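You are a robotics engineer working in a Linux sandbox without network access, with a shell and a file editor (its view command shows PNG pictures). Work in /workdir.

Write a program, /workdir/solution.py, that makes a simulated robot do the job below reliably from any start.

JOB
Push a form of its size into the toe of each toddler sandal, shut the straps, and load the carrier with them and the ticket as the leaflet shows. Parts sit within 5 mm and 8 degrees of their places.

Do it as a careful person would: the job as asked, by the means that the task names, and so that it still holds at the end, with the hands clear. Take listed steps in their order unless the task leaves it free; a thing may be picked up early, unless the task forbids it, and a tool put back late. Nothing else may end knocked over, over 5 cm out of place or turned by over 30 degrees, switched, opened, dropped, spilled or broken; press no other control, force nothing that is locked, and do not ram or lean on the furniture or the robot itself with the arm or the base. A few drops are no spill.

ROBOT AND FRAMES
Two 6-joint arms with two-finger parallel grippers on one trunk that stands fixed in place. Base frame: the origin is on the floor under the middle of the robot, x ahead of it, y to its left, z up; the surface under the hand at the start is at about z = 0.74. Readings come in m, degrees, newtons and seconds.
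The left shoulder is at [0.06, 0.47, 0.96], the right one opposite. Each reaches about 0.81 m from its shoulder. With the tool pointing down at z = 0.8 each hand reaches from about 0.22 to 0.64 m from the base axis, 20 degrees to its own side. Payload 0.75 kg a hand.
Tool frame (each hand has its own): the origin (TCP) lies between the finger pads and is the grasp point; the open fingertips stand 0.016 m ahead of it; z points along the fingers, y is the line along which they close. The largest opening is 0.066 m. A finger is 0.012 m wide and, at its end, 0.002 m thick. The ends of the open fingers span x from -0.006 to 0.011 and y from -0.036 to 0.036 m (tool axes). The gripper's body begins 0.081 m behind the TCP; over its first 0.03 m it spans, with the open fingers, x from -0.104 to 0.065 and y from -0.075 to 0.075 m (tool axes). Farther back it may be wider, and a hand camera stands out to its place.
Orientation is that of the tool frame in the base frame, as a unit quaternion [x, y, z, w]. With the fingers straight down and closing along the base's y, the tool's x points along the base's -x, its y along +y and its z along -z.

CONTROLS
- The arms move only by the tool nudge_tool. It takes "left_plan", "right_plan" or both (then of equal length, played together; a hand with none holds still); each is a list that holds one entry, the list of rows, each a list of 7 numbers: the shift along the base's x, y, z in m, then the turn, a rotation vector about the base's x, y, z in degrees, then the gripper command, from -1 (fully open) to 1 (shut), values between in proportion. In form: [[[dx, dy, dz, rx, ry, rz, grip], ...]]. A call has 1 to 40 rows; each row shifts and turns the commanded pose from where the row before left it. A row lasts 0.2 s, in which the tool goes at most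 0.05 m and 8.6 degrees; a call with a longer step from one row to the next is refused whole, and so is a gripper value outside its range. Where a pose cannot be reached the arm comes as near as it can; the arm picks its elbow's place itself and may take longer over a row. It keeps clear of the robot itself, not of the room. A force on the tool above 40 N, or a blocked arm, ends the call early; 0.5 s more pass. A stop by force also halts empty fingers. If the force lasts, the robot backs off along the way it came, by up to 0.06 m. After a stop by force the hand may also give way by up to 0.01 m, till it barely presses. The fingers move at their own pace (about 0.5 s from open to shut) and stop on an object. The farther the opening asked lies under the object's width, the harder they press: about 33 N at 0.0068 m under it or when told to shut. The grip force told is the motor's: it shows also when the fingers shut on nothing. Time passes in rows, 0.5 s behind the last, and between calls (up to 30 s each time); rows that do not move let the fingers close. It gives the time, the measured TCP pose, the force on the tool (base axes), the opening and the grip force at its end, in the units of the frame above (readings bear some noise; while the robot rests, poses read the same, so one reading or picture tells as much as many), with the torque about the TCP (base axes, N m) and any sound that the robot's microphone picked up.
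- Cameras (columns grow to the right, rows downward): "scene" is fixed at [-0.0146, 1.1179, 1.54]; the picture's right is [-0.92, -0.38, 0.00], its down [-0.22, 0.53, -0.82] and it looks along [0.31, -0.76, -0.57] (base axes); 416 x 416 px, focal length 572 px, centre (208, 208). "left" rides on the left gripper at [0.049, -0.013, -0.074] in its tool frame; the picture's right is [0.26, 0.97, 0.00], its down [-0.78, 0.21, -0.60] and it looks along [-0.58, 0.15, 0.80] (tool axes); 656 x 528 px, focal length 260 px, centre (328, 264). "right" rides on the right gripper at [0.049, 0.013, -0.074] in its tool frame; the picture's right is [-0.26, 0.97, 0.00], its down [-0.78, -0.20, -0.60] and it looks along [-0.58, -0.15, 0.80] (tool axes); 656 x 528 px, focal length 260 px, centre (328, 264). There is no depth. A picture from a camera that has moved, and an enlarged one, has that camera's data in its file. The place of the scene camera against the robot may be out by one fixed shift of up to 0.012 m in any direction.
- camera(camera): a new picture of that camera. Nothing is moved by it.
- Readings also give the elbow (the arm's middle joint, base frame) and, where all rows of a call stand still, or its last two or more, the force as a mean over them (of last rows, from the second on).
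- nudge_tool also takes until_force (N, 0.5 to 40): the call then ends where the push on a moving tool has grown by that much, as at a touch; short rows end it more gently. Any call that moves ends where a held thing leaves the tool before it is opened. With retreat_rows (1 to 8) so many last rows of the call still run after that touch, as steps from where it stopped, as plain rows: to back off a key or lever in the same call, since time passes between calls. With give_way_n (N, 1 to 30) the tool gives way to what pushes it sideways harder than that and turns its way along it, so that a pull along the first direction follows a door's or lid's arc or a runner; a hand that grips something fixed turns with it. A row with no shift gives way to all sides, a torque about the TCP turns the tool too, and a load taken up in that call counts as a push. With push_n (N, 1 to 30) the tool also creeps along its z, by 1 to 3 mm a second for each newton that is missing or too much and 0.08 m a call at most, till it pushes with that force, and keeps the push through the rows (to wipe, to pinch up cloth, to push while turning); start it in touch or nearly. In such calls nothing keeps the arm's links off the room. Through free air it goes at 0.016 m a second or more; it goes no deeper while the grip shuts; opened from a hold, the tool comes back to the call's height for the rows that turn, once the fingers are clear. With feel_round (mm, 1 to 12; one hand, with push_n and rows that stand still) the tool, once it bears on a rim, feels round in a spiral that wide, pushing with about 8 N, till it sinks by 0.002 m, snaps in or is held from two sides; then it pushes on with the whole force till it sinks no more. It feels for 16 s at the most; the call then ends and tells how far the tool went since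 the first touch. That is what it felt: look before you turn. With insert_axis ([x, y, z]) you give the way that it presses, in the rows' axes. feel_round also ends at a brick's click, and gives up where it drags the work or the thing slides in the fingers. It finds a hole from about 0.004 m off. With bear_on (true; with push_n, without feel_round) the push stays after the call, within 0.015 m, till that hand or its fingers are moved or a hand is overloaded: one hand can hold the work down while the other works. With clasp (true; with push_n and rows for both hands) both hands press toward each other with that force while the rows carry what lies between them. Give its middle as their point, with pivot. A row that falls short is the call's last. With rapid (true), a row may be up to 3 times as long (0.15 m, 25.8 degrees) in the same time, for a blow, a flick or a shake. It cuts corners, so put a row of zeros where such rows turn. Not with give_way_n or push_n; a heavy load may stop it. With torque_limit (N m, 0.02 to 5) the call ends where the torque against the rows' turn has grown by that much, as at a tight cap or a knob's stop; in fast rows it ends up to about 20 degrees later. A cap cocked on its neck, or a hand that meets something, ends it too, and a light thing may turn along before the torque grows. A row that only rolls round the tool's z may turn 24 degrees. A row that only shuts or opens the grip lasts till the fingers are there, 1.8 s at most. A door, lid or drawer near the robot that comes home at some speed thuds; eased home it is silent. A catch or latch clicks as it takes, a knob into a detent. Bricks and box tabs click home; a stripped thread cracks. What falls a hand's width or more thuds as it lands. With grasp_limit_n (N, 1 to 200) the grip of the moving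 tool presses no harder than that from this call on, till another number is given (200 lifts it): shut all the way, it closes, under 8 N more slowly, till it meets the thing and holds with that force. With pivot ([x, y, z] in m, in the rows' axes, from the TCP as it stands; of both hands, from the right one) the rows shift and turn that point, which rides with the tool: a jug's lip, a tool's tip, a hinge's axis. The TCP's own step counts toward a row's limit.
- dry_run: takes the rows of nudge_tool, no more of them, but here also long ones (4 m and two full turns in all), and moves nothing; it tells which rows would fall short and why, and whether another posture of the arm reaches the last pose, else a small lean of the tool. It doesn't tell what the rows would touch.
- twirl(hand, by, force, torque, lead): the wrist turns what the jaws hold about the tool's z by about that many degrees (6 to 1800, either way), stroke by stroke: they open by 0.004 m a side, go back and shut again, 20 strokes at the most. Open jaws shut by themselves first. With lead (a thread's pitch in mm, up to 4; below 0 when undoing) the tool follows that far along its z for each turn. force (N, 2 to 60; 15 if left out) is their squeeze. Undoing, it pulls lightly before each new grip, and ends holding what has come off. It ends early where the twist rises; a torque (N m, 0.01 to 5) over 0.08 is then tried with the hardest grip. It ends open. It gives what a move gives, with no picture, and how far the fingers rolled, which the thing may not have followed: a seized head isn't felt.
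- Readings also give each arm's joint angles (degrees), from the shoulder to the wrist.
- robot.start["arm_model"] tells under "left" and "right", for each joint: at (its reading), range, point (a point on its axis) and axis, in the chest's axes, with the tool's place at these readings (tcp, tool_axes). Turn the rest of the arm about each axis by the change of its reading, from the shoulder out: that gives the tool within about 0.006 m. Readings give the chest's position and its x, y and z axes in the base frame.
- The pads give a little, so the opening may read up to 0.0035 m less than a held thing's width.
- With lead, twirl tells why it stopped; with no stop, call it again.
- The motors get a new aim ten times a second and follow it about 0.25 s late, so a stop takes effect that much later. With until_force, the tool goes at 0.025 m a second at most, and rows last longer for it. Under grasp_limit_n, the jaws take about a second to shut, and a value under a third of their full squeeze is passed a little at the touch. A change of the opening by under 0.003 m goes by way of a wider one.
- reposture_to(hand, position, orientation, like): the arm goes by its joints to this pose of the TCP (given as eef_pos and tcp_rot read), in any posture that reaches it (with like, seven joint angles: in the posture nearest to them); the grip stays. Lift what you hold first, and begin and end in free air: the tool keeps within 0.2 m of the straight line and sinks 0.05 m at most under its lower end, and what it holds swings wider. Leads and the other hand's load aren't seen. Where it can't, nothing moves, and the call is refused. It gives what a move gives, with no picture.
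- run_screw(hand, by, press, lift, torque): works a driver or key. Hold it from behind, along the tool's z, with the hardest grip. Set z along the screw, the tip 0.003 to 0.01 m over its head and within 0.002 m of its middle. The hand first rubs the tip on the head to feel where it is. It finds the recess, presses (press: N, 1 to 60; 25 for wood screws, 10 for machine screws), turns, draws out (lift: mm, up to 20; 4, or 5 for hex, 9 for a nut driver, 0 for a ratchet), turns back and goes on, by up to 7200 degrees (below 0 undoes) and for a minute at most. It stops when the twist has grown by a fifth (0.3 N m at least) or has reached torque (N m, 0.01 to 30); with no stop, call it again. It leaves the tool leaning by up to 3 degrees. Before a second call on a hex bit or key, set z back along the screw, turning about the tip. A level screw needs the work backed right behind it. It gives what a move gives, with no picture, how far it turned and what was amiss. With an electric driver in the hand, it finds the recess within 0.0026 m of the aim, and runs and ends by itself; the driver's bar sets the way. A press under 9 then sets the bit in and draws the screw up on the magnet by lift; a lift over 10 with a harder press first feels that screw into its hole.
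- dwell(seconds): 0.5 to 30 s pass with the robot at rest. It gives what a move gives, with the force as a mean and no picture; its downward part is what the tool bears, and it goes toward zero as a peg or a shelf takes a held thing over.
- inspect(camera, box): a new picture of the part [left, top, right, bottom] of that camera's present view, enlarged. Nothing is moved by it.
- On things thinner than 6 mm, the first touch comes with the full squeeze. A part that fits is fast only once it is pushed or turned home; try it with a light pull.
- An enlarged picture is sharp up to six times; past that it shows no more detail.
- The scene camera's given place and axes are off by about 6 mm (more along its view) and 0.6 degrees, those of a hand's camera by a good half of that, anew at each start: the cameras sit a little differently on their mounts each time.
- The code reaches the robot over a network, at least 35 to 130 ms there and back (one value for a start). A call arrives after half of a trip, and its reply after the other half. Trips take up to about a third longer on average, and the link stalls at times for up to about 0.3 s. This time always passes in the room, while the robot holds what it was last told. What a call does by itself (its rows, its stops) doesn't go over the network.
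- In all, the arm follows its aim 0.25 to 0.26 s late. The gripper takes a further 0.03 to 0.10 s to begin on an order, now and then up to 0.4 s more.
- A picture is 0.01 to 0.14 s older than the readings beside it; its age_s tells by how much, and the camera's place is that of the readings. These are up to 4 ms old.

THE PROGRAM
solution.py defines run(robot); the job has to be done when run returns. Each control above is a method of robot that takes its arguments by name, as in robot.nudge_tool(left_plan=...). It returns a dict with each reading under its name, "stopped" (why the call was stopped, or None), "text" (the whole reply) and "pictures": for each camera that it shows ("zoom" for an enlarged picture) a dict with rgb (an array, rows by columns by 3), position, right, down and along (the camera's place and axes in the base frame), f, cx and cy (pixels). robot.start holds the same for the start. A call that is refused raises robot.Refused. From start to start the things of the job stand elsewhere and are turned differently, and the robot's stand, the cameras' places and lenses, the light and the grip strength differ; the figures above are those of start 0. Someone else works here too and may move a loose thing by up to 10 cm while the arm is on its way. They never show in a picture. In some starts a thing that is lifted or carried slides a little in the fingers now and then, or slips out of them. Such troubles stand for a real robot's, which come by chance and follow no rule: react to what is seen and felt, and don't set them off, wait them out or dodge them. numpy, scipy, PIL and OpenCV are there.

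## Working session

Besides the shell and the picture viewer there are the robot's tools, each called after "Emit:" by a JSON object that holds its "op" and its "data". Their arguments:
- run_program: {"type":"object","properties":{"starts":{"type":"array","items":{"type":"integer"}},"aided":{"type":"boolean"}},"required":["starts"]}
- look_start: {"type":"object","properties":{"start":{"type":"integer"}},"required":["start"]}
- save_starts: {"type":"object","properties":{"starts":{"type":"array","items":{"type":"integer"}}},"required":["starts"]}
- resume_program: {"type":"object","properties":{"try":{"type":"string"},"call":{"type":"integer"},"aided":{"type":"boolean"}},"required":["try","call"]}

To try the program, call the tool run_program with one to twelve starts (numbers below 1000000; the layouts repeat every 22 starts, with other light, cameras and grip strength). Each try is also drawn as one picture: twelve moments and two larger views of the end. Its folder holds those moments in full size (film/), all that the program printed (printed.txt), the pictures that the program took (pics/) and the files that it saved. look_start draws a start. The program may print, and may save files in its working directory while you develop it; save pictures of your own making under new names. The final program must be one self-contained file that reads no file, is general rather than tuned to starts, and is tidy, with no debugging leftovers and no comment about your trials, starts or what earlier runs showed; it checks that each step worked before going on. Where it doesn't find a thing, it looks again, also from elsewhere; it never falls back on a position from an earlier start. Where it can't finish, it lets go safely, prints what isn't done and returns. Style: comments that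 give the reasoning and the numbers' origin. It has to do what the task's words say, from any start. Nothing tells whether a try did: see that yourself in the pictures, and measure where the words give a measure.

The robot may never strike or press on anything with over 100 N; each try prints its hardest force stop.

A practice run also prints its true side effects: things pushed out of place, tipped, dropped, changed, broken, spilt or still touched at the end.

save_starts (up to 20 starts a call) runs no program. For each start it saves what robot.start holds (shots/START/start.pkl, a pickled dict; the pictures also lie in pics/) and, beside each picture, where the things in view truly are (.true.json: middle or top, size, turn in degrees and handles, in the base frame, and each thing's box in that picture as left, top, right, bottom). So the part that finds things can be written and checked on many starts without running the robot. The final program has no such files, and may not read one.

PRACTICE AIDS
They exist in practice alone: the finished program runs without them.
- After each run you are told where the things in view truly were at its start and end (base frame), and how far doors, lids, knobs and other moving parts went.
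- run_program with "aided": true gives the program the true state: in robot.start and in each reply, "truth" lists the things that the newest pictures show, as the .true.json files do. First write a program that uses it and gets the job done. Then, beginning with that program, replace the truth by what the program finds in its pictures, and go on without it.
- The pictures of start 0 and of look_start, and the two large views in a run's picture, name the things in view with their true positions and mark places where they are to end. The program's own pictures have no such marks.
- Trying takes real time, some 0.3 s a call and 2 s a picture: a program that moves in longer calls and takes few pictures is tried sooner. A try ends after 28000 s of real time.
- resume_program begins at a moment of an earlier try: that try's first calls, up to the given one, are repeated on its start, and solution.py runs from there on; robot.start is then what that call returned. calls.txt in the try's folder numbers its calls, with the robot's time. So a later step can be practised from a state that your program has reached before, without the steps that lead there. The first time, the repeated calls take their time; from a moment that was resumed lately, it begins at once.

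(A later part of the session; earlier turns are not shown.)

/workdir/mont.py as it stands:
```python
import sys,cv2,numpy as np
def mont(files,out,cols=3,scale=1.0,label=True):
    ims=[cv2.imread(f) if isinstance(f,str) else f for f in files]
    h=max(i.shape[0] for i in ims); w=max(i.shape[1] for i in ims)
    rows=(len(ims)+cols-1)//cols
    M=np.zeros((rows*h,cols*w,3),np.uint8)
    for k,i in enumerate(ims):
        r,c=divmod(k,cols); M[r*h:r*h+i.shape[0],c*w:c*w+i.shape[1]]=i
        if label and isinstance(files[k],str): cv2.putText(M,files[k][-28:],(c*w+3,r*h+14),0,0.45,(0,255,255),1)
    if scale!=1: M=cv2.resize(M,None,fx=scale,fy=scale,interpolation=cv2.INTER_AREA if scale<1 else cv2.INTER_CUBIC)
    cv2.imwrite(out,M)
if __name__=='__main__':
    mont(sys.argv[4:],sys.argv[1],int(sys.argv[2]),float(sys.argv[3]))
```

```bash
cd /workdir; cat dev/e11.py; echo ------; cat dev/e9.py; echo ------; cat dev/sh.py; echo -----; cat dev/off.py; echo -----; cat dev/pl1.py; echo ----; cat dev/pl2.py; echo ----; cat dev/d1.py; echo; echo ----; cat dev/devlib_old.py; ls runs | tail -20; ls shots
```

```text
def run(robot):
    robot=Counting(robot); c=Cell(robot); t=time.process_time()
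    try:
        c.calibrate()
        print(len(LOG),c.misfit.round(1),ps(c.carrier.pose))
        for arm in c.arms:
            for p in LOOKOUTS: arm.swing(high_pose(arm,*p)); c.look(arm)
            arm.swing(high_pose(arm,*PARKED))
    except Failed as e: print('FAILED',e)
    finally: save(errors=[a.errors for a in c.arms],carrier=c.carrier.pose)
------
def tr(v,*names):
    for t in v.truth or []:
        if any(n in t['name'] for n in names): print('      T',t['name'],t['centre'],{k:t[k] for k in t if k not in('name','centre','size','box','foot_top_z')})
def run(robot):
  robot=Counting(robot)
  try:
    arms,_,car=calib(robot,False); L,R=arms; C=car[0]
    size,foot=21,1; parts=sandal_parts(size,foot); col=(SANDAL_COLOUR[size],is_ground); k=SCALE[size]
    S=flat(.5266,-.3455,106.8*DEG)
    pocket=C@frame(pos(-20.2,-58,7))
    G=wall_grasp(size,-1,20*DEG); R.set_opening(.026)
    hop(R,raised(S@G,.08)); R.move(raised(S@G,.02)); R.settle(.001); R.move(S@G,step=.006,tolerance=.0008); show(R,'at')
    R.set_opening(0); R.move(raised(S@G,.1),step=.015)
    swing(R,raised(pocket@G,.07)); R.move(raised(pocket@G,.012),step=.012,tolerance=.0008); show(R,'low')
    R.move(raised(pocket@G,-.002),step=.004,free=False); show(R,'down')
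    R.set_opening(.024); R.move(raised(R.goal,.1),step=.015)
    F=flat(.3576,-.2043,111*DEG); fp=form_parts(size); fcol=(is_dark,lambda c:brightness(c)>.4)
    hop(L,orbit(L,pocket[:3,3],110*DEG,35*DEG,.36)); look=lambda t:zoomshot(L,apply(pocket,pos(0,0,30)),.09,t)
    G=tip_pose(pos(0*k,0,5),pointing(0,30*DEG)); R.set_opening(.06,grasp_limit_n=8)
    hop(R,raised(F@G,.07)); R.move(raised(F@G,.02),tolerance=.001); R.move(F@G,step=.006,tolerance=.0008); show(R,'at')
    R.set_opening(0); R.move(raised(F@G,.12),step=.015); show(R,'up')
    at=lambda nose,e:pocket@frame(pos((nose-37.5)*k,0,FOOTBED*k+e))@G
    swing(R,at(15,70)); R.move(at(16,38),tolerance=.001)
    for nose,e in (18,22),(26,12),(35,3),(38,0):
        R.move(at(nose,e),step=.004,free=False); show(R,'in')
    R.set_opening(R.opening+.008)
    R.move(at(25,14),at(14,30),at(10,70),step=.008); tr(look('out'),'yellow left','small')
    R.set_opening(.014,grasp_limit_n=200)
    P=lambda x,y,z,l=25:pocket@tip_pose(pos(x*k,y*k,z*k),pointing(0,l*DEG))
    R.move(P(-56,0,70),P(-48,0,39),step=.008,tolerance=.001); look('push0')
    for x in (-20,-8,-4,0,3,6,9):
        R.move(P(x,0,39),step=.004,free=False); show(R,'push%d'%x)
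        if x in(0,3,6,9): tr(look('push%d'%x),'small')
    R.move(P(-20,0,42),P(-30,0,100),step=.008); tr(shot(R,'pushed'),'yellow left','small')
    R.set_opening(0)
    checkpoint(robot,(arms,C,pocket),'pushed')
    R.move(P(9,-92,105),step=.015); R.move(P(9,-92,70),step=.008,tolerance=.001); look('s0')
    for y in (-70,-50,-30,-10,5):
        R.move(P(9,y,70),step=.005,free=False); show(R,'strap%d'%y); tr(look('s%d'%y),'yellow left toddler sandal strap')
    for z in (66,63,60,57,54):
        R.move(P(9,5,z),step=.003,free=False); show(R,'press%d'%z); tr(look('p%d'%z),'yellow left toddler sandal strap')
    R.move(P(9,5,120)); tr(look('shut'),'yellow left','small'); shot(R,'shut')
    checkpoint(robot,(arms,C,pocket),'shut')
    Tk=flat(.6876,-.2508,-35*DEG); G=frame(pos(0,0,70),pointing(10*DEG,50*DEG)); H=C@frame(pos(89.3,-111.3,4))
    look=lambda t:zoomshot(L,apply(H,pos(0,0,40)),.07,t)
    R.set_opening(.066,grasp_limit_n=12); back=lambda T,d:T@frame((0,0,-d))
    hop(R,back(Tk@G,.06)); R.move(back(Tk@G,.025),tolerance=.001); shot(R,'t0'); R.move(Tk@G,step=.006,tolerance=.0008); show(R,'t at')
    R.set_opening(0); show(R,'t shut'); shot(R,'t1'); R.move(raised(Tk@G,.025),step=.005); R.move(raised(Tk@G,.07)); show(R,'t up'); tr(shot(R,'t2'),'ticket')
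    R.move(raised(H@G,.07),step=.015); R.move(raised(H@G,.022),step=.008,tolerance=.0006); show(R,'t over'); tr(shot(R,'t3'),'ticket'); look('t3')
    for h in .012,.005,0,-.003:
        R.move(raised(H@G,h),step=.003,free=False); show(R,'t in')
    tr(shot(R,'t4'),'ticket'); R.set_opening(.066); R.move(back(R.goal,.05),step=.008); tr(shot(R,'t5'),'ticket','carrier')
    R.move(raised(R.goal,.06)); park(R); L.set_opening(0)
    E=lambda y:C@tip_pose(pos(0,y,5),pointing(0,10*DEG))
    hop(L,raised(E(222),.05)); L.move(E(222),tolerance=.001)
    for y in 208,200,190: L.move(E(y),step=.003,free=False); show(L,'carrier')
    L.move(raised(E(215),.08))
  finally: save()
------
from vw import *
import glob
def lastrun(): return sorted(glob.glob('/workdir/runs/[0-9]*'))[-1].split('/')[-1]
def load(run):
    D=pickle.load(open(f'/workdir/runs/{run}/log.pkl','rb'))
    for l in D['log']:
        if l['pic']['rgb'].ndim<3: l['pic']['rgb']=cv2.imdecode(l['pic']['rgb'],1)
    return D
def draw(l,g=1,i=''):
    im=(255*(l['pic']['rgb'][...,::-1]/255)**g).astype(np.uint8)
    for P in l.get('ov',[]): cv2.polylines(im,[(cv2.convexHull(projl(l,P).astype(np.float32)).clip(-3000,3000)*16-8).astype(np.int32)],True,(0,255,0),1,cv2.LINE_AA,4)
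    cv2.putText(im,'%s %s %s'%(i,l['arm'][0],l['tag']),(5,22),0,.7,(0,255,255),2); return im
if __name__=='__main__':
    run=lastrun() if sys.argv[1]=='-' else sys.argv[1]
    L=load(run)['log']; A=sys.argv[4:]
    def ok(i,l):
        for a in A:
            if a[0].isdigit():
                lo,_,hi=a.partition('-')
                if int(lo)<=i<=int(hi or lo): return True
            elif l['tag'].startswith(a): return True
        return not A
    S=[draw(l,.8,i) for i,l in enumerate(L) if ok(i,l)]
    mont(S,'/workdir/tmp/m.png',int(sys.argv[2]),float(sys.argv[3])); print(run,len(S),'of',len(L))
-----
from sh import *
from pl1 import world,mkarm,layout
def views_of(run,final=True):
    D=load(run); st=int(run.split('start')[1]); A={n:mkarm(n,st) for n in('left','right')}; V=[]
    for l in D['log']:
        a=A[l['arm']]; a.mount=l['mount']; a.shoulder=l['shoulder']; a.errors=D['errors'][l['arm']=='right'] if final else l['errors']; a.whites=[l['white']]; a.reply={l['arm']+'_opening':l['opening']}
        v=View(a,l['pic'],False); v.log=l; l['pose']=v.pose; V.append(v)
    return D,V,A
-----
from lay import *
import time
def world(st):
    Y=layout(st); P=Planner([mkarm('left',st),mkarm('right',st)]); P.carrier.pose=Y['sandal carrier'][0]
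    S=[Sandal(sz,f,Y[f"{'pink' if sz==24 else 'yellow'} {'left' if f>0 else 'right'} toddler sandal"][0]) for sz in(24,21) for f in(1,-1)]
    F=[Form(sz,T) for sz,n in((24,'large'),(21,'small')) for T in Y[n+' toe form']]
    stand=Stand(); stand.pose=Y['lot ticket'][0]; tk=Ticket(raised(stand.pose,.0075))
    P.things=S+F+[stand,tk]; return P,S,F,tk
if __name__=='__main__':
  for st in map(int,sys.argv[1:]):
    P,S,F,tk=world(st)
    for s,f in zip(S,F):
        t=time.time(); A=P.accesses(s,s.pose); B=P.accesses(s,P.carrier.place_of(s)); t1=time.time()-t
        s.pose=P.carrier.place_of(s); t=time.time()
        R=[(P.insertion(a,f,s,h,FORM_ATTITUDES),a.name[0],np.round(f.slants[i][0]/DEG),f.slants[i][1]) for a in P.arms for i,(h,c) in enumerate(f.holds)]
        R=sorted([r for r in R if r[0][0]<99],key=lambda r:r[0][0])
        print(st,s.name,len(A),len(B),len(set(A)&set(B)),'%.1fs %.1fs'%(t1,time.time()-t),len(R),' '.join('[%s%d%s c%.1f room%.1f r%d p%d]'%(r[1],r[2],'t'*r[3],r[0][0],r[0][2]*1e3,round(r[0][3]/DEG),round(r[0][4]/DEG)) for r in R[:3]),flush=True)
        s.strap=0; P.things.remove(f)
----
from pl1 import *
for st in map(int,sys.argv[1:]):
    P,S,F,tk=world(st); C=P.carrier.pose; obs=P.obstacles(P.carrier); line='%2d (%.2f %5.2f)'%(st,C[0,3],C[1,3])
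    sol=Solid(Carrier.parts[:1])
    for dy in (0,-42,42):
        P,S,F,tk=world(st); P.carrier.pose=C@frame(mm(0,dy,0)); free=sol.room([P.carrier.pose],obs)[0]; line+=' | %3d free%3.0f:'%(dy,free*1e3)
        for s,f in zip(S,F):
            mid=s in S[1:3] or s is S[0]
            B=P.accesses(s,P.carrier.place_of(s)); s.pose=P.carrier.place_of(s)
            if mid:
                R=[P.insertion(a,f,s,h,FORM_ATTITUDES) for a in P.arms for i,(h,c) in enumerate(f.holds)]; r=min(R,key=lambda r:r[0])
                line+=' %3.1f/%4.1f'%(min(B.values(),default=9),r[2]*1e3 if r[0]<99 else -9)
            s.strap=0; P.things.remove(f)
        A=P.accesses(tk,tk.pose); B=P.accesses(tk,P.carrier.pose@Carrier.slot); both=set(A)&set(B)
        fl=P.accesses(tk,P.carrier.pose@Carrier.slot@frame(R=rot(2,np.pi)))
        line+=' T%4.1f'%min([A[k]+B[k] for k in both]+[A[k]+fl[k] for k in set(A)&set(fl)],default=99)
    print(line,flush=True)
----
from off import *
for run in sys.argv[1:]:
    D,V,A=views_of(run); st=int(run.split('start')[1]); P,S,F,tk=world(st%22); t=time.time()
    C=D['carrier']; Ct=P.carrier.pose
    if abs(wrap(yaw_of(C)-yaw_of(Ct)))>2: C=C@HALF_TURN
    M=C@inv(Ct); V=[v for v in V if v.log['tag'].startswith(('run','survey'))][:6]
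    print(run,end=' ')
    for kinds in ([Sandal(24,1),Sandal(24,-1)],[Sandal(21,1),Sandal(21,-1)],[Form(24),Form(21)],[Ticket()]):
        out=[]; places=[]
        for v in V:
            for p in blobs(v,kinds[0]):
                if all(np.linalg.norm(p-q)>.03 for q in places): places.append(p)
        for p in places:
            R=identify(V,kinds,flat(*p,0,TABLE+kinds[0].rest))
            if not R: continue
            sc,th=R[0]; tr=min(P.things,key=lambda t:gap(M@t.pose,th.pose)[0]+(type(t)!=type(th))); d,a=gap(M@tr.pose,th.pose)
            if 'tick' in th.name: a=min(a,np.pi-a)
            out.append('%s%.2f/%.2f(%d,%d)%s'%('F'*int(d>.03),sc,R[1][0] if R[1:] else 0,d*1e3,a/DEG,'' if tr.name==th.name else '!'))
        print(' '.join(out),end=' | ')
    print('  %.1fs'%(time.time()-t))

----


import pickle
np.set_printoptions(precision=4,suppress=True,linewidth=160)
LOG=[]
def shot(arm,tag='',box=None):
    r=arm.robot.camera(camera=arm.name) if box is None else arm.robot.inspect(camera=arm.name,box=[int(v) for v in box])
    pic=r['pictures'][arm.name if box is None else 'zoom']
    v=View(arm,pic,tag=='cal'); LOG.append(dict(tag=tag,arm=arm.name,pic=pic,joints=v.joints,opening=arm.opening,pose=v.pose,errors=arm.errors.copy(),mount=arm.mount,truth=r.get('truth'))); v.truth=r.get('truth')
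    return v
def save(**kw): pickle.dump(dict(log=LOG,**kw),open('log.pkl','wb'))
def show(arm,tag=''):
    P,G=arm.pose,arm.goal
    print(tag,arm.name[0],'t%.0f'%arm.reply['time'],P[:3,3].round(4),'err',((P[:3,3]-G[:3,3])*1e3).round(1),(log_rot(P[:3,:3]@G[:3,:3].T)/DEG).round(1),'F',arm.reply[arm.name+'_force'],'op',arm.opening,arm.reply[arm.name+'_gripper_force'],[l for l in arm.reply['text'].split('\n') if 'sound' in l or 'heard' in l])
def swing(arm,T,tol=None):
    q=arm.solve(T)
    if q is None: raise Failed('no ik')
    arm.follow(arm.joint_path(arm.wanted,q))
    if tol: arm.settle(tol)
def aim(arm,target,dist,R,pix=(0,-0.4)):
    M=arm.camera_mount(); ray=R@M[:3,:3]@unit(np.array([*pix,1.]))
    return frame(np.asarray(target)-dist*ray-R@M[:3,3],R)
def park(arm): swing(arm,frame((.27,.47*arm.side,1.0),pointing(0)))
def calib(robot,verbose=True):
    arms=[Arm(robot,'left'),Arm(robot,'right')]
    park(arms[1]); sight=[]; car=[]
    for arm in arms:
        s=arm.side
        swing(arm,frame((.38,.12*s,1.06),pointing(0,-8*DEG)))
        v=shot(arm,'cal'); C=rough_carrier_pose(v)
        if car and abs(wrap(yaw_of(C)-yaw_of(car[0])))>np.pi/2: C=C@flat(0,0,np.pi,0)
        if not car:
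            if abs(wrap(yaw_of(C)))>np.pi/2: C=C@flat(0,0,np.pi,0)
            car.append(C)
        f=fit_plate(v,C,(25,12,6,3,2)); sight.append((arm,v.joints,0,*f)); adjust(arms,sight,car)
        for hd,lean,side,dist in [(0,10,-20,.3),(-90,10,10,.3),(170,-30,0,.3),(90,-10,-25,.3),(-30,-15,0,.28)]:
            best=None
            for dh,dl,ds,dy in itertools.product((0,-20,20,-40,40),(0,10,-10,20,-20),(0,10,-10,20,-20),(0,.05,.1)):
                T=aim(arm,car[0][:3,3]+[0,dy*s,0],dist,pointing((hd+dh)*s*DEG,(lean+dl)*DEG,(side+ds)*s*DEG))
                if arm.solve(T,5*DEG) is not None and T[2,3]>.9 and T[0,3]<.62:
                    c=abs(dh)/2+abs(dl)+abs(ds)+dy*100
                    if best is None or c<best[0]: best=(c,T)
            if best is None: print('no view'); continue
            swing(arm,best[1]); v=shot(arm,'cal'); f=fit_plate(v,car[0],(30,15,8,4,2))
            if f is None: print('no fit'); continue
            pre=gap(car[0]@f[0],v.pose)
            sight.append((arm,v.joints,0,*f)); m=adjust(arms,sight,car)
            if verbose: print(arm.name,(v.joints/DEG).round(0),'pre',round(pre[0]*1e3,1),round(pre[1]/DEG,2),m.round(1))
        if verbose: print((arm.errors/np.r_[[DEG]*6,[MM]*3,[DEG]*3,[MM]*3,[DEG]*2]).round(2))
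        park(arm)
    print('carrier',car[0][:3,3],yaw_of(car[0])/DEG)
    return arms,sight,car
def zoomshot(arm,target,radius,tag=''):
    cam=arm.camera_pose(arm.joints); X=apply(inv(cam),np.asarray(target)); c=X[:2]/X[2]*260+[328,264]
    h=max(radius/X[2]*260*1.15,44); w=h*656/528
    w=min(w,328);h=min(h,264); c=np.clip(c,[w,h],[656-w,528-h])
    return shot(arm,tag,[c[0]-w,c[1]-h,c[0]+w,c[1]+h])
def orbit(arm,target,az,el,dist,zmin=.865):
    d=np.array([np.cos(el)*np.cos(az),np.cos(el)*np.sin(az),np.sin(el)]); cam=np.asarray(target)+dist*d; M=arm.camera_mount(); best=None
    for hd,lean,side in itertools.product(range(-180,180,15),range(-40,61,10),range(-40,41,10)):
        R=pointing(hd*DEG,lean*DEG,side*DEG); X=(R@M[:3,:3]).T@-d
        if X[2]<.5: continue
        u,v=X[:2]/X[2]
        if not(abs(u)<.5 and -.62<v<-.5): continue
        T=frame(cam-R@M[:3,3],R)
        if T[2,3]<zmin or T[0,3]>.68: continue
        if apply(T,np.array(list(itertools.product((-.104,.065),(-.075,.075),(-.081,-.15)))))[:,2].min()<zmin-.02: continue
        q=arm.solve(T,3*DEG)
        if q is None: continue
        c=abs(lean)+abs(side)+abs(u)*40+np.abs(q-arm.wanted).sum()/DEG*.05
        if best is None or c<best[0]: best=(c,T)
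    return None if best is None else best[1]
def hop(arm,T,z=.93):
    G=arm.goal
    if G[2,3]<z:
        U=raised(G,z-G[2,3])
        if arm.solve(U) is not None: arm.move(U,step=.03)
    U=raised(T,max(z-T[2,3],0))
    if arm.solve(U) is None: U=T
    swing(arm,U)
    if U is not T: arm.move(T,step=.03)
def true_things(robot):
    return robot.start['truth']
_take=Arm.take_reading
def take(self,reply):
    _take(self,reply)
    odd=[l for l in reply['text'].split('\n') if not l.startswith(('time','left_','right_','chest','left joints','right joints','truth')) and 'stops so far' not in l]
    if odd: print('  NOTE t%.0f'%reply['time'],str(odd)[:200])
Arm.take_reading=take
_follow=Arm.follow
def follow(self,path,free=True,**kw):
    _follow(self,path,free,**kw)
    d,a=gap(self.pose,self.goal)
    if d>.012 and free: print('  OFF %.1f mm %.1f deg'%(d*1e3,a/DEG),(self.wanted/DEG).round(0))
    if d>.04: raise Failed('off')
Arm.follow=follow

def cached_calib(robot,start):
    import os
    f=f'/workdir/tmp/cal{start}.pkl'
    if os.path.exists(f):
        arms=[Arm(robot,'left'),Arm(robot,'right')]; E,car=pickle.load(open(f,'rb'))
        for a,(e,w) in zip(arms,E): a.errors=e; a.whites=w; park(a)
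        return arms,car
    arms,sight,car=calib(robot,True); pickle.dump(([(a.errors,a.whites) for a in arms],car),open('cal.pkl','wb')); return arms,car
def ps(T): return '(%.1f %.1f %.1f | y%.1f p%.1f r%.1f)'%(*(T[:3,3]*1e3),*Rotation.from_matrix(T[:3,:3]).as_euler('ZYX',degrees=True))
def mark(T,parts): LOG[-1].setdefault('ov',[]).extend([apply(T,p) for p in parts])
def scene(robot,box,tag='scene'):
    r=robot.inspect(camera='scene',box=box); LOG.append(dict(tag=tag,arm='scene',pic=r['pictures']['zoom'],pose=stated_camera_pose(r['pictures']['zoom'])))
def scene_at(robot,P,rad,tag='scene'):
    p=robot.start['pictures']['scene']; X=apply(inv(stated_camera_pose(p)),np.asarray(P)); c=X[:2]/X[2]*p['f']+[p['cx'],p['cy']]; h=rad/X[2]*p['f']
    scene(robot,[int(v) for v in (c[0]-h,c[1]-h,c[0]+h,c[1]+h)],tag)
def pos(x,y,z): return np.array([x,y,z])*MM
class Counting:
    def __init__(s,robot,n=0): s.__dict__.update(r=robot,n=n,start=robot.start,Refused=robot.Refused)
    def __getattr__(s,k):
        if k.startswith('__'): raise AttributeError(k)
        f=getattr(s.r,k)
        def g(*a,**kw):
            s.n+=1; return f(*a,**kw)
        return g
class _P(pickle.Pickler):
    def persistent_id(s,o):
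        if isinstance(o,Counting): return 'robot'
        if isinstance(o,type) and globals().get(o.__name__) is o and o.__module__==Arm.__module__: return 'c:'+o.__name__
        if callable(o) and getattr(o,'__globals__',None) is globals() and o.__name__ in globals(): return 'c:'+o.__name__
def checkpoint(robot,state,tag=''):
    with open(f'ck{robot.n}.pkl','wb') as f: _P(f).dump(state)
    print('CHECKPOINT',robot.n,tag)
def restore(robot,run,n):
    class U(pickle.Unpickler):
        def persistent_load(s,k): return robot if k=='robot' else globals()[k[2:]]
    robot.n=n; robot.start=pickle.load(open(f"/workdir/shots/{int(run.split('start')[1])%22}/start.pkl",'rb')); return U(open(f'/workdir/runs/{run}/ck{n}.pkl','rb')).load()
def locate(arm,parts,T,colours,rad,tag,hid=lambda T:[],freedom=ON_TABLE):
    v=zoomshot(arm,apply(T,pos(0,0,20)),rad,tag); T2,sh,ln=fit_outline([v],parts,T,colours,(10,5,3,2),hiding=hid(T),freedom=freedom); mark(T2,parts); print(tag,ps(T),ps(T2),round(sh,2),ln); return T2
def inhand(arm,tag,T,parts,col,hid=lambda T:[],fr=np.r_[[.004]*3,[.1]*3]):
    v=shot(arm,tag); T2,sh,ln=fit_outline([v],parts,T,col,(8,5,3,2),freedom=fr,about=v.tool,hiding=hid(T)); mark(T2,parts); print(tag,'rel',ps(inv(T)@T2),'abs',ps(T2),round(sh,2),round(ln,3)); return inv(T2)@v.tool
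def tip_pose(p,R): return frame(np.asarray(p)-16*MM*R[:,2],R)
def wall_grasp(size,side,lean,back=False,x=-2.6,depth=19):
    p=COLLAR(side*x)*SCALE[size]
    return tip_pose(p*MM-[0,0,(depth-3)*MM],pointing(side*18.5*DEG+(np.pi if back else 0),lean))
012_start8
013_start8
014_start8
015_start8
016_start1
016_start8
017_start8
018_start30
018_start52
018_start8
019_start30
020_start0
020_start17
020_start20
021_start10
021_start17
021_start19
021_start2
021_start3
x11
0
1
10
11
12
13
14
15
16
17
18
19
2
20
21
3
4
5
6
7
8
9
```

View /workdir/start0/pics/000_scene.png

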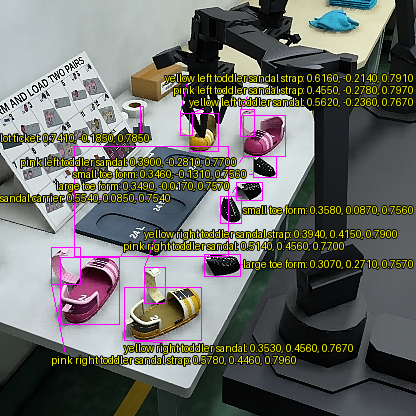

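```bash
cd /workdir; ls tmp | head -50; cat dev/lay.py; cat dev/vw.py; cat runs/021_start2/printed.txt; ls runs/021_start2 runs/021_start2/pics | head -40; cat shots/0/pics/*scene*.true.json | head -c 2500
```

```text
L8.pkl
a.txt
b.txt
cal8.pkl
m.png
m1.png
from fr4 import *
import json,glob
def layout(st):
    th={}
    for f in glob.glob(f'/workdir/shots/{st}/pics/*.true.json'):
        for t in json.load(open(f))['things']: th[(t['name'],tuple(t['centre']))]=t
    out={}
    for (n,_),t in sorted(th.items()):
        if 'yaw' not in t: continue
        T=flat(t['centre'][0],t['centre'][1],(t['yaw']+90)*DEG)
        if 'toddler sandal' in n and 'strap' not in n: T=T@frame(pos(7*(1 if 'pink' in n else .895),0,0))
        out.setdefault(n,[]).append(T)
    return out
POCK={'24L':(-12,157.5,1),'24R':(-12,45.5,1),'21L':(-20.2,-58,.895),'21R':(-20.2,-158.5,.895)}
if __name__=='__main__':
  for st in range(22):
    Y=layout(st); C=Y['sandal carrier'][0]; A=[mkarm('left',st),mkarm('right',st)]
    def minlean(T,p,hd=0):
        r=''
        for a in A:
            ok=[l for l in range(-40,91,5) if a.solve(T@tip_pose(p,pointing(hd,l*DEG))) is not None]
            r+=a.name[0].upper()+('%3d'%min(ok) if ok else '  -')+' '
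        return r
    hd=0 if abs(yaw_of(C))<1.5 else np.pi
    print('%2d'%st,A[0].shoulder.round(3),' | '.join(n+' '+minlean(C@frame(pos(x,y,7)),pos(0,0,18),hd) for n,(x,y,k) in POCK.items()),'| hold',minlean(C,pos(88.7,-111,70),hd),'| tick',minlean(Y['lot ticket'][0],pos(0,0,65)))
import sys; sys.path.insert(0,'/workdir/dev'); sys.path.insert(0,'/workdir')
from lib import *
from mont import mont
def load(run): return pickle.load(open(f'/workdir/runs/{run}/log.pkl','rb'))
def upright(l,img=None):
    img=l['pic']['rgb'][...,::-1].copy() if img is None else img
    R=l['pose'][:3,:3]; p=l['pic']; h,w=img.shape[:2]
    ray=R@unit(np.array([(w/2-p['cx'])/p['f'],(h/2-p['cy'])/p['f'],1]))
    x=unit(np.cross(ray,[0,0,1.])); y=np.cross(ray,x)
    K=np.array([[p['f'],0,p['cx']],[0,p['f'],p['cy']],[0,0,1]]); f2=p['f']/(R.T@ray)[2]**1.5
    K2=np.array([[f2,0,w/2],[0,f2,h/2],[0,0,1]])
    out=cv2.warpPerspective(img,K2@np.array([x,y,ray])@R@np.linalg.inv(K),(w,h),flags=cv2.INTER_CUBIC)
    cv2.putText(out,l['tag'],(5,22),0,.8,(0,255,255),2); return out
if __name__=='__main__':
    L=load(sys.argv[1])['log']; S=[l for l in L if any(l['tag'].startswith(t) for t in sys.argv[4:])]
    mont([upright(l) for l in S],'/workdir/tmp/m.png',int(sys.argv[2]),float(sys.argv[3])); print(len(S))
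def projl(l,P):
    X=apply(inv(l['pose']),P); p=l['pic']; return X[...,:2]/X[...,2:]*p['f']+[p['cx'],p['cy']]
def rectify(l,T,ax,level,ur,vr,res=.25,grid=10,gamma=1):
    "ax: two axis indices of T's frame for image right and up; level: third coordinate (mm)"
    u,v=np.meshgrid(np.arange(ur[0],ur[1],res)+res/2,np.arange(vr[1],vr[0],-res)-res/2)
    P=np.zeros(u.shape+(3,))+level; P[...,ax[0]]=u; P[...,ax[1]]=v
    uv=projl(l,apply(T,P*MM)).astype(np.float32)-.5
    im=cv2.remap(l['pic']['rgb'][...,::-1].copy(),uv[...,0],uv[...,1],cv2.INTER_CUBIC)
    im=(255*(im/255.)**gamma).astype(np.uint8)
    if grid:
        ov=im.copy()
        for a in range(int(np.ceil(ur[0]/grid))*grid,int(ur[1]),grid):
            x=int(round((a-ur[0])/res)); cv2.line(ov,(x,0),(x,9999),(0,255,0) if a else (255,255,0),1)
            if a%(2*grid)==0: cv2.putText(im,str(a),(x+1,12),0,.4,(0,0,255),1);cv2.putText(ov,str(a),(x+1,12),0,.4,(0,0,255),1)
        for a in range(int(np.ceil(vr[0]/grid))*grid,int(vr[1]),grid):
            y=int(round((vr[1]-a)/res)); cv2.line(ov,(0,y),(9999,y),(0,255,0) if a else (255,255,0),1)
            if a%(2*grid)==0: cv2.putText(im,str(a),(1,y-1),0,.4,(0,0,255),1);cv2.putText(ov,str(a),(1,y-1),0,.4,(0,0,255),1)
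        im=cv2.addWeighted(im,.7,ov,.3,0)
    return im
def hcat(ims,out='/workdir/tmp/m.png'):
    h=max(i.shape[0] for i in ims); r=np.hstack([np.pad(i,((0,h-i.shape[0]),(0,6),(0,0))) for i in ims])
    if out: cv2.imwrite(out,r)
    return r
def vcat(ims,out='/workdir/tmp/m.png'):
    w=max(i.shape[1] for i in ims); r=np.vstack([np.pad(i,((0,6),(0,w-i.shape[1]),(0,0))) for i in ims])
    if out: cv2.imwrite(out,r)
    return r
12 [0.4 0.4 0.3 0.1 0.2 0.3 0.6 0.3 0.2 0.4 0.2 0.4] (543.2 -52.5 740.0 | y-175.4 p0.0 r0.0)
runs/021_start2:
calls.txt
film
film.png
log.pkl
pics
printed.txt
solution.py

runs/021_start2/pics:
000_left.json
000_left.png
000_right.json
000_right.png
000_scene.json
000_scene.png
011_left.json
011_left.png
014_left.json
014_left.png
016_left.json
016_left.png
019_left.json
019_left.png
023_left.json
023_left.png
026_left.json
026_left.png
033_right.json
033_right.png
036_right.json
036_right.png
038_right.json
038_right.png
041_right.json
041_right.png
045_right.json
045_right.png
048_right.json
048_right.png
{"time_s": 0.0, "things": [{"name": "sandal carrier", "centre": [0.554, 0.085, 0.754], "size": [0.42, 0.216, 0.029], "yaw": -90.0, "tilt": 0, "foot_top_z": [0.74, 0.769], "box": [74, 146, 228, 256]}, {"name": "pink left toddler sandal", "centre": [0.39, -0.281, 0.77], "size": [0.076, 0.177, 0.059], "yaw": -10.0, "tilt": 0, "foot_top_z": [0.74, 0.799], "box": [243, 115, 285, 156]}, {"name": "large toe form", "centre": [0.307, 0.271, 0.757], "size": [0.052, 0.075, 0.035], "yaw": 121.0, "tilt": 0, "foot_top_z": [0.74, 0.775], "box": [204, 254, 240, 276]}, {"name": "pink right toddler sandal", "centre": [0.514, 0.456, 0.77], "size": [0.076, 0.177, 0.059], "yaw": -176.0, "tilt": 0, "foot_top_z": [0.74, 0.799], "box": [60, 257, 119, 324]}, {"name":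 "large toe form", "centre": [0.349, -0.017, 0.757], "size": [0.052, 0.075, 0.035], "yaw": 155.0, "tilt": 0, "foot_top_z": [0.74, 0.775], "box": [236, 182, 262, 200]}, {"name": "yellow left toddler sandal", "centre": [0.562, -0.236, 0.767], "size": [0.068, 0.158, 0.053], "yaw": 8.0, "tilt": 0, "foot_top_z": [0.74, 0.793], "box": [189, 113, 218, 151]}, {"name": "small toe form", "centre": [0.358, 0.087, 0.756], "size": [0.047, 0.067, 0.031], "yaw": 38.0, "tilt": 0, "foot_top_z": [0.74, 0.771], "box": [220, 196, 241, 223]}, {"name": "yellow right toddler sandal", "centre": [0.353, 0.456, 0.767], "size": [0.068, 0.158, 0.053], "yaw": 149.0, "tilt": 0, "foot_top_z": [0.74, 0.793], "box": [124, 287, 201, 340]}, {"name": "small toe form", "centre": [0.346, -0.131, 0.756], "size": [0.047, 0.067, 0.031], "yaw": 69.0, "tilt": 0, "foot_top_z": [0.74, 0.771], "box": [253, 156, 276, 177]}, {"name": "lot ticket", "centre": [0.741, -0.185, 0.785], "size": [0.054, 0.002, 0.075], "yaw": -58.0, "tilt": 0, "foot_top_z": [0.748, 0.823], "box": [140, 106, 143, 132]}, {"name": "pink left toddler sandal strap", "centre": [0.455, -0.278, 0.797], "handles": [[0.445, -0.276, 0.835]], "moves": "turns", "axis": [0.18, 0.98, 0.0], "pivot": [0.426, -0.281, 0.761], "now": 95.1, "shut_open": [0.0, 125.0], "box": [240, 109, 254, 136]}, {"name": "yellow right toddler sandal strap", "centre": [0.394, 0.415, 0.79], "handles": [[0.387, 0.42, 0.825]], "moves": "turns", "axis": [0.52, 0.85, 0.0], "pivot": [0.377, 0.435, 0.759], "now": 95.1, "shut_open": [0.0, 125.0], "box": [144, 267, 165, 303]}, {"name": "yellow left toddler sandal strap", "centre": [0.616, -0.214, 0.791], "handles": [[0.607, -0.215, 0.825]], "moves": "turns", "axis": [-0.14, 0.99, 0.0], 
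```

```bash
cd /workdir; ls runs; for r in runs/00[0-5]*; do echo $r; ls $r/pics | grep png | tr '\n' ' '; echo; done; ls pics | head -30
```

```text
002_start1
004_start0
005_start0
006_start8
007_start1
007_start8
008_start8
009_start8
010_start8
011_start8
012_start8
013_start8
014_start8
015_start8
016_start1
016_start8
017_start8
018_start30
018_start52
018_start8
019_start30
020_start0
020_start17
020_start20
021_start10
021_start17
021_start19
021_start2
021_start3
x11
runs/002_start1
000_left.png 000_right.png 000_scene.png 
runs/004_start0
000_left.png 000_right.png 000_scene.png 001_zoom.png 002_zoom.png 003_zoom.png 004_zoom.png 005_zoom.png 006_zoom.png 
runs/005_start0
000_left.png 000_right.png 000_scene.png 002_left.png 003_zoom.png 004_zoom.png 005_zoom.png 006_zoom.png 007_zoom.png 008_zoom.png 009_zoom.png 010_zoom.png 011_zoom.png 012_zoom.png 013_zoom.png 014_zoom.png 
```

```bash
cd /workdir; python3 -c "
import cv2,numpy as np,glob
from mont import mont
ims=[cv2.imread(f) for f in sorted(glob.glob('runs/005_start0/pics/0*zoom.png'))]
mont(ims,'tmp/m.png',4,.55)"
```

```text
(no output)
```

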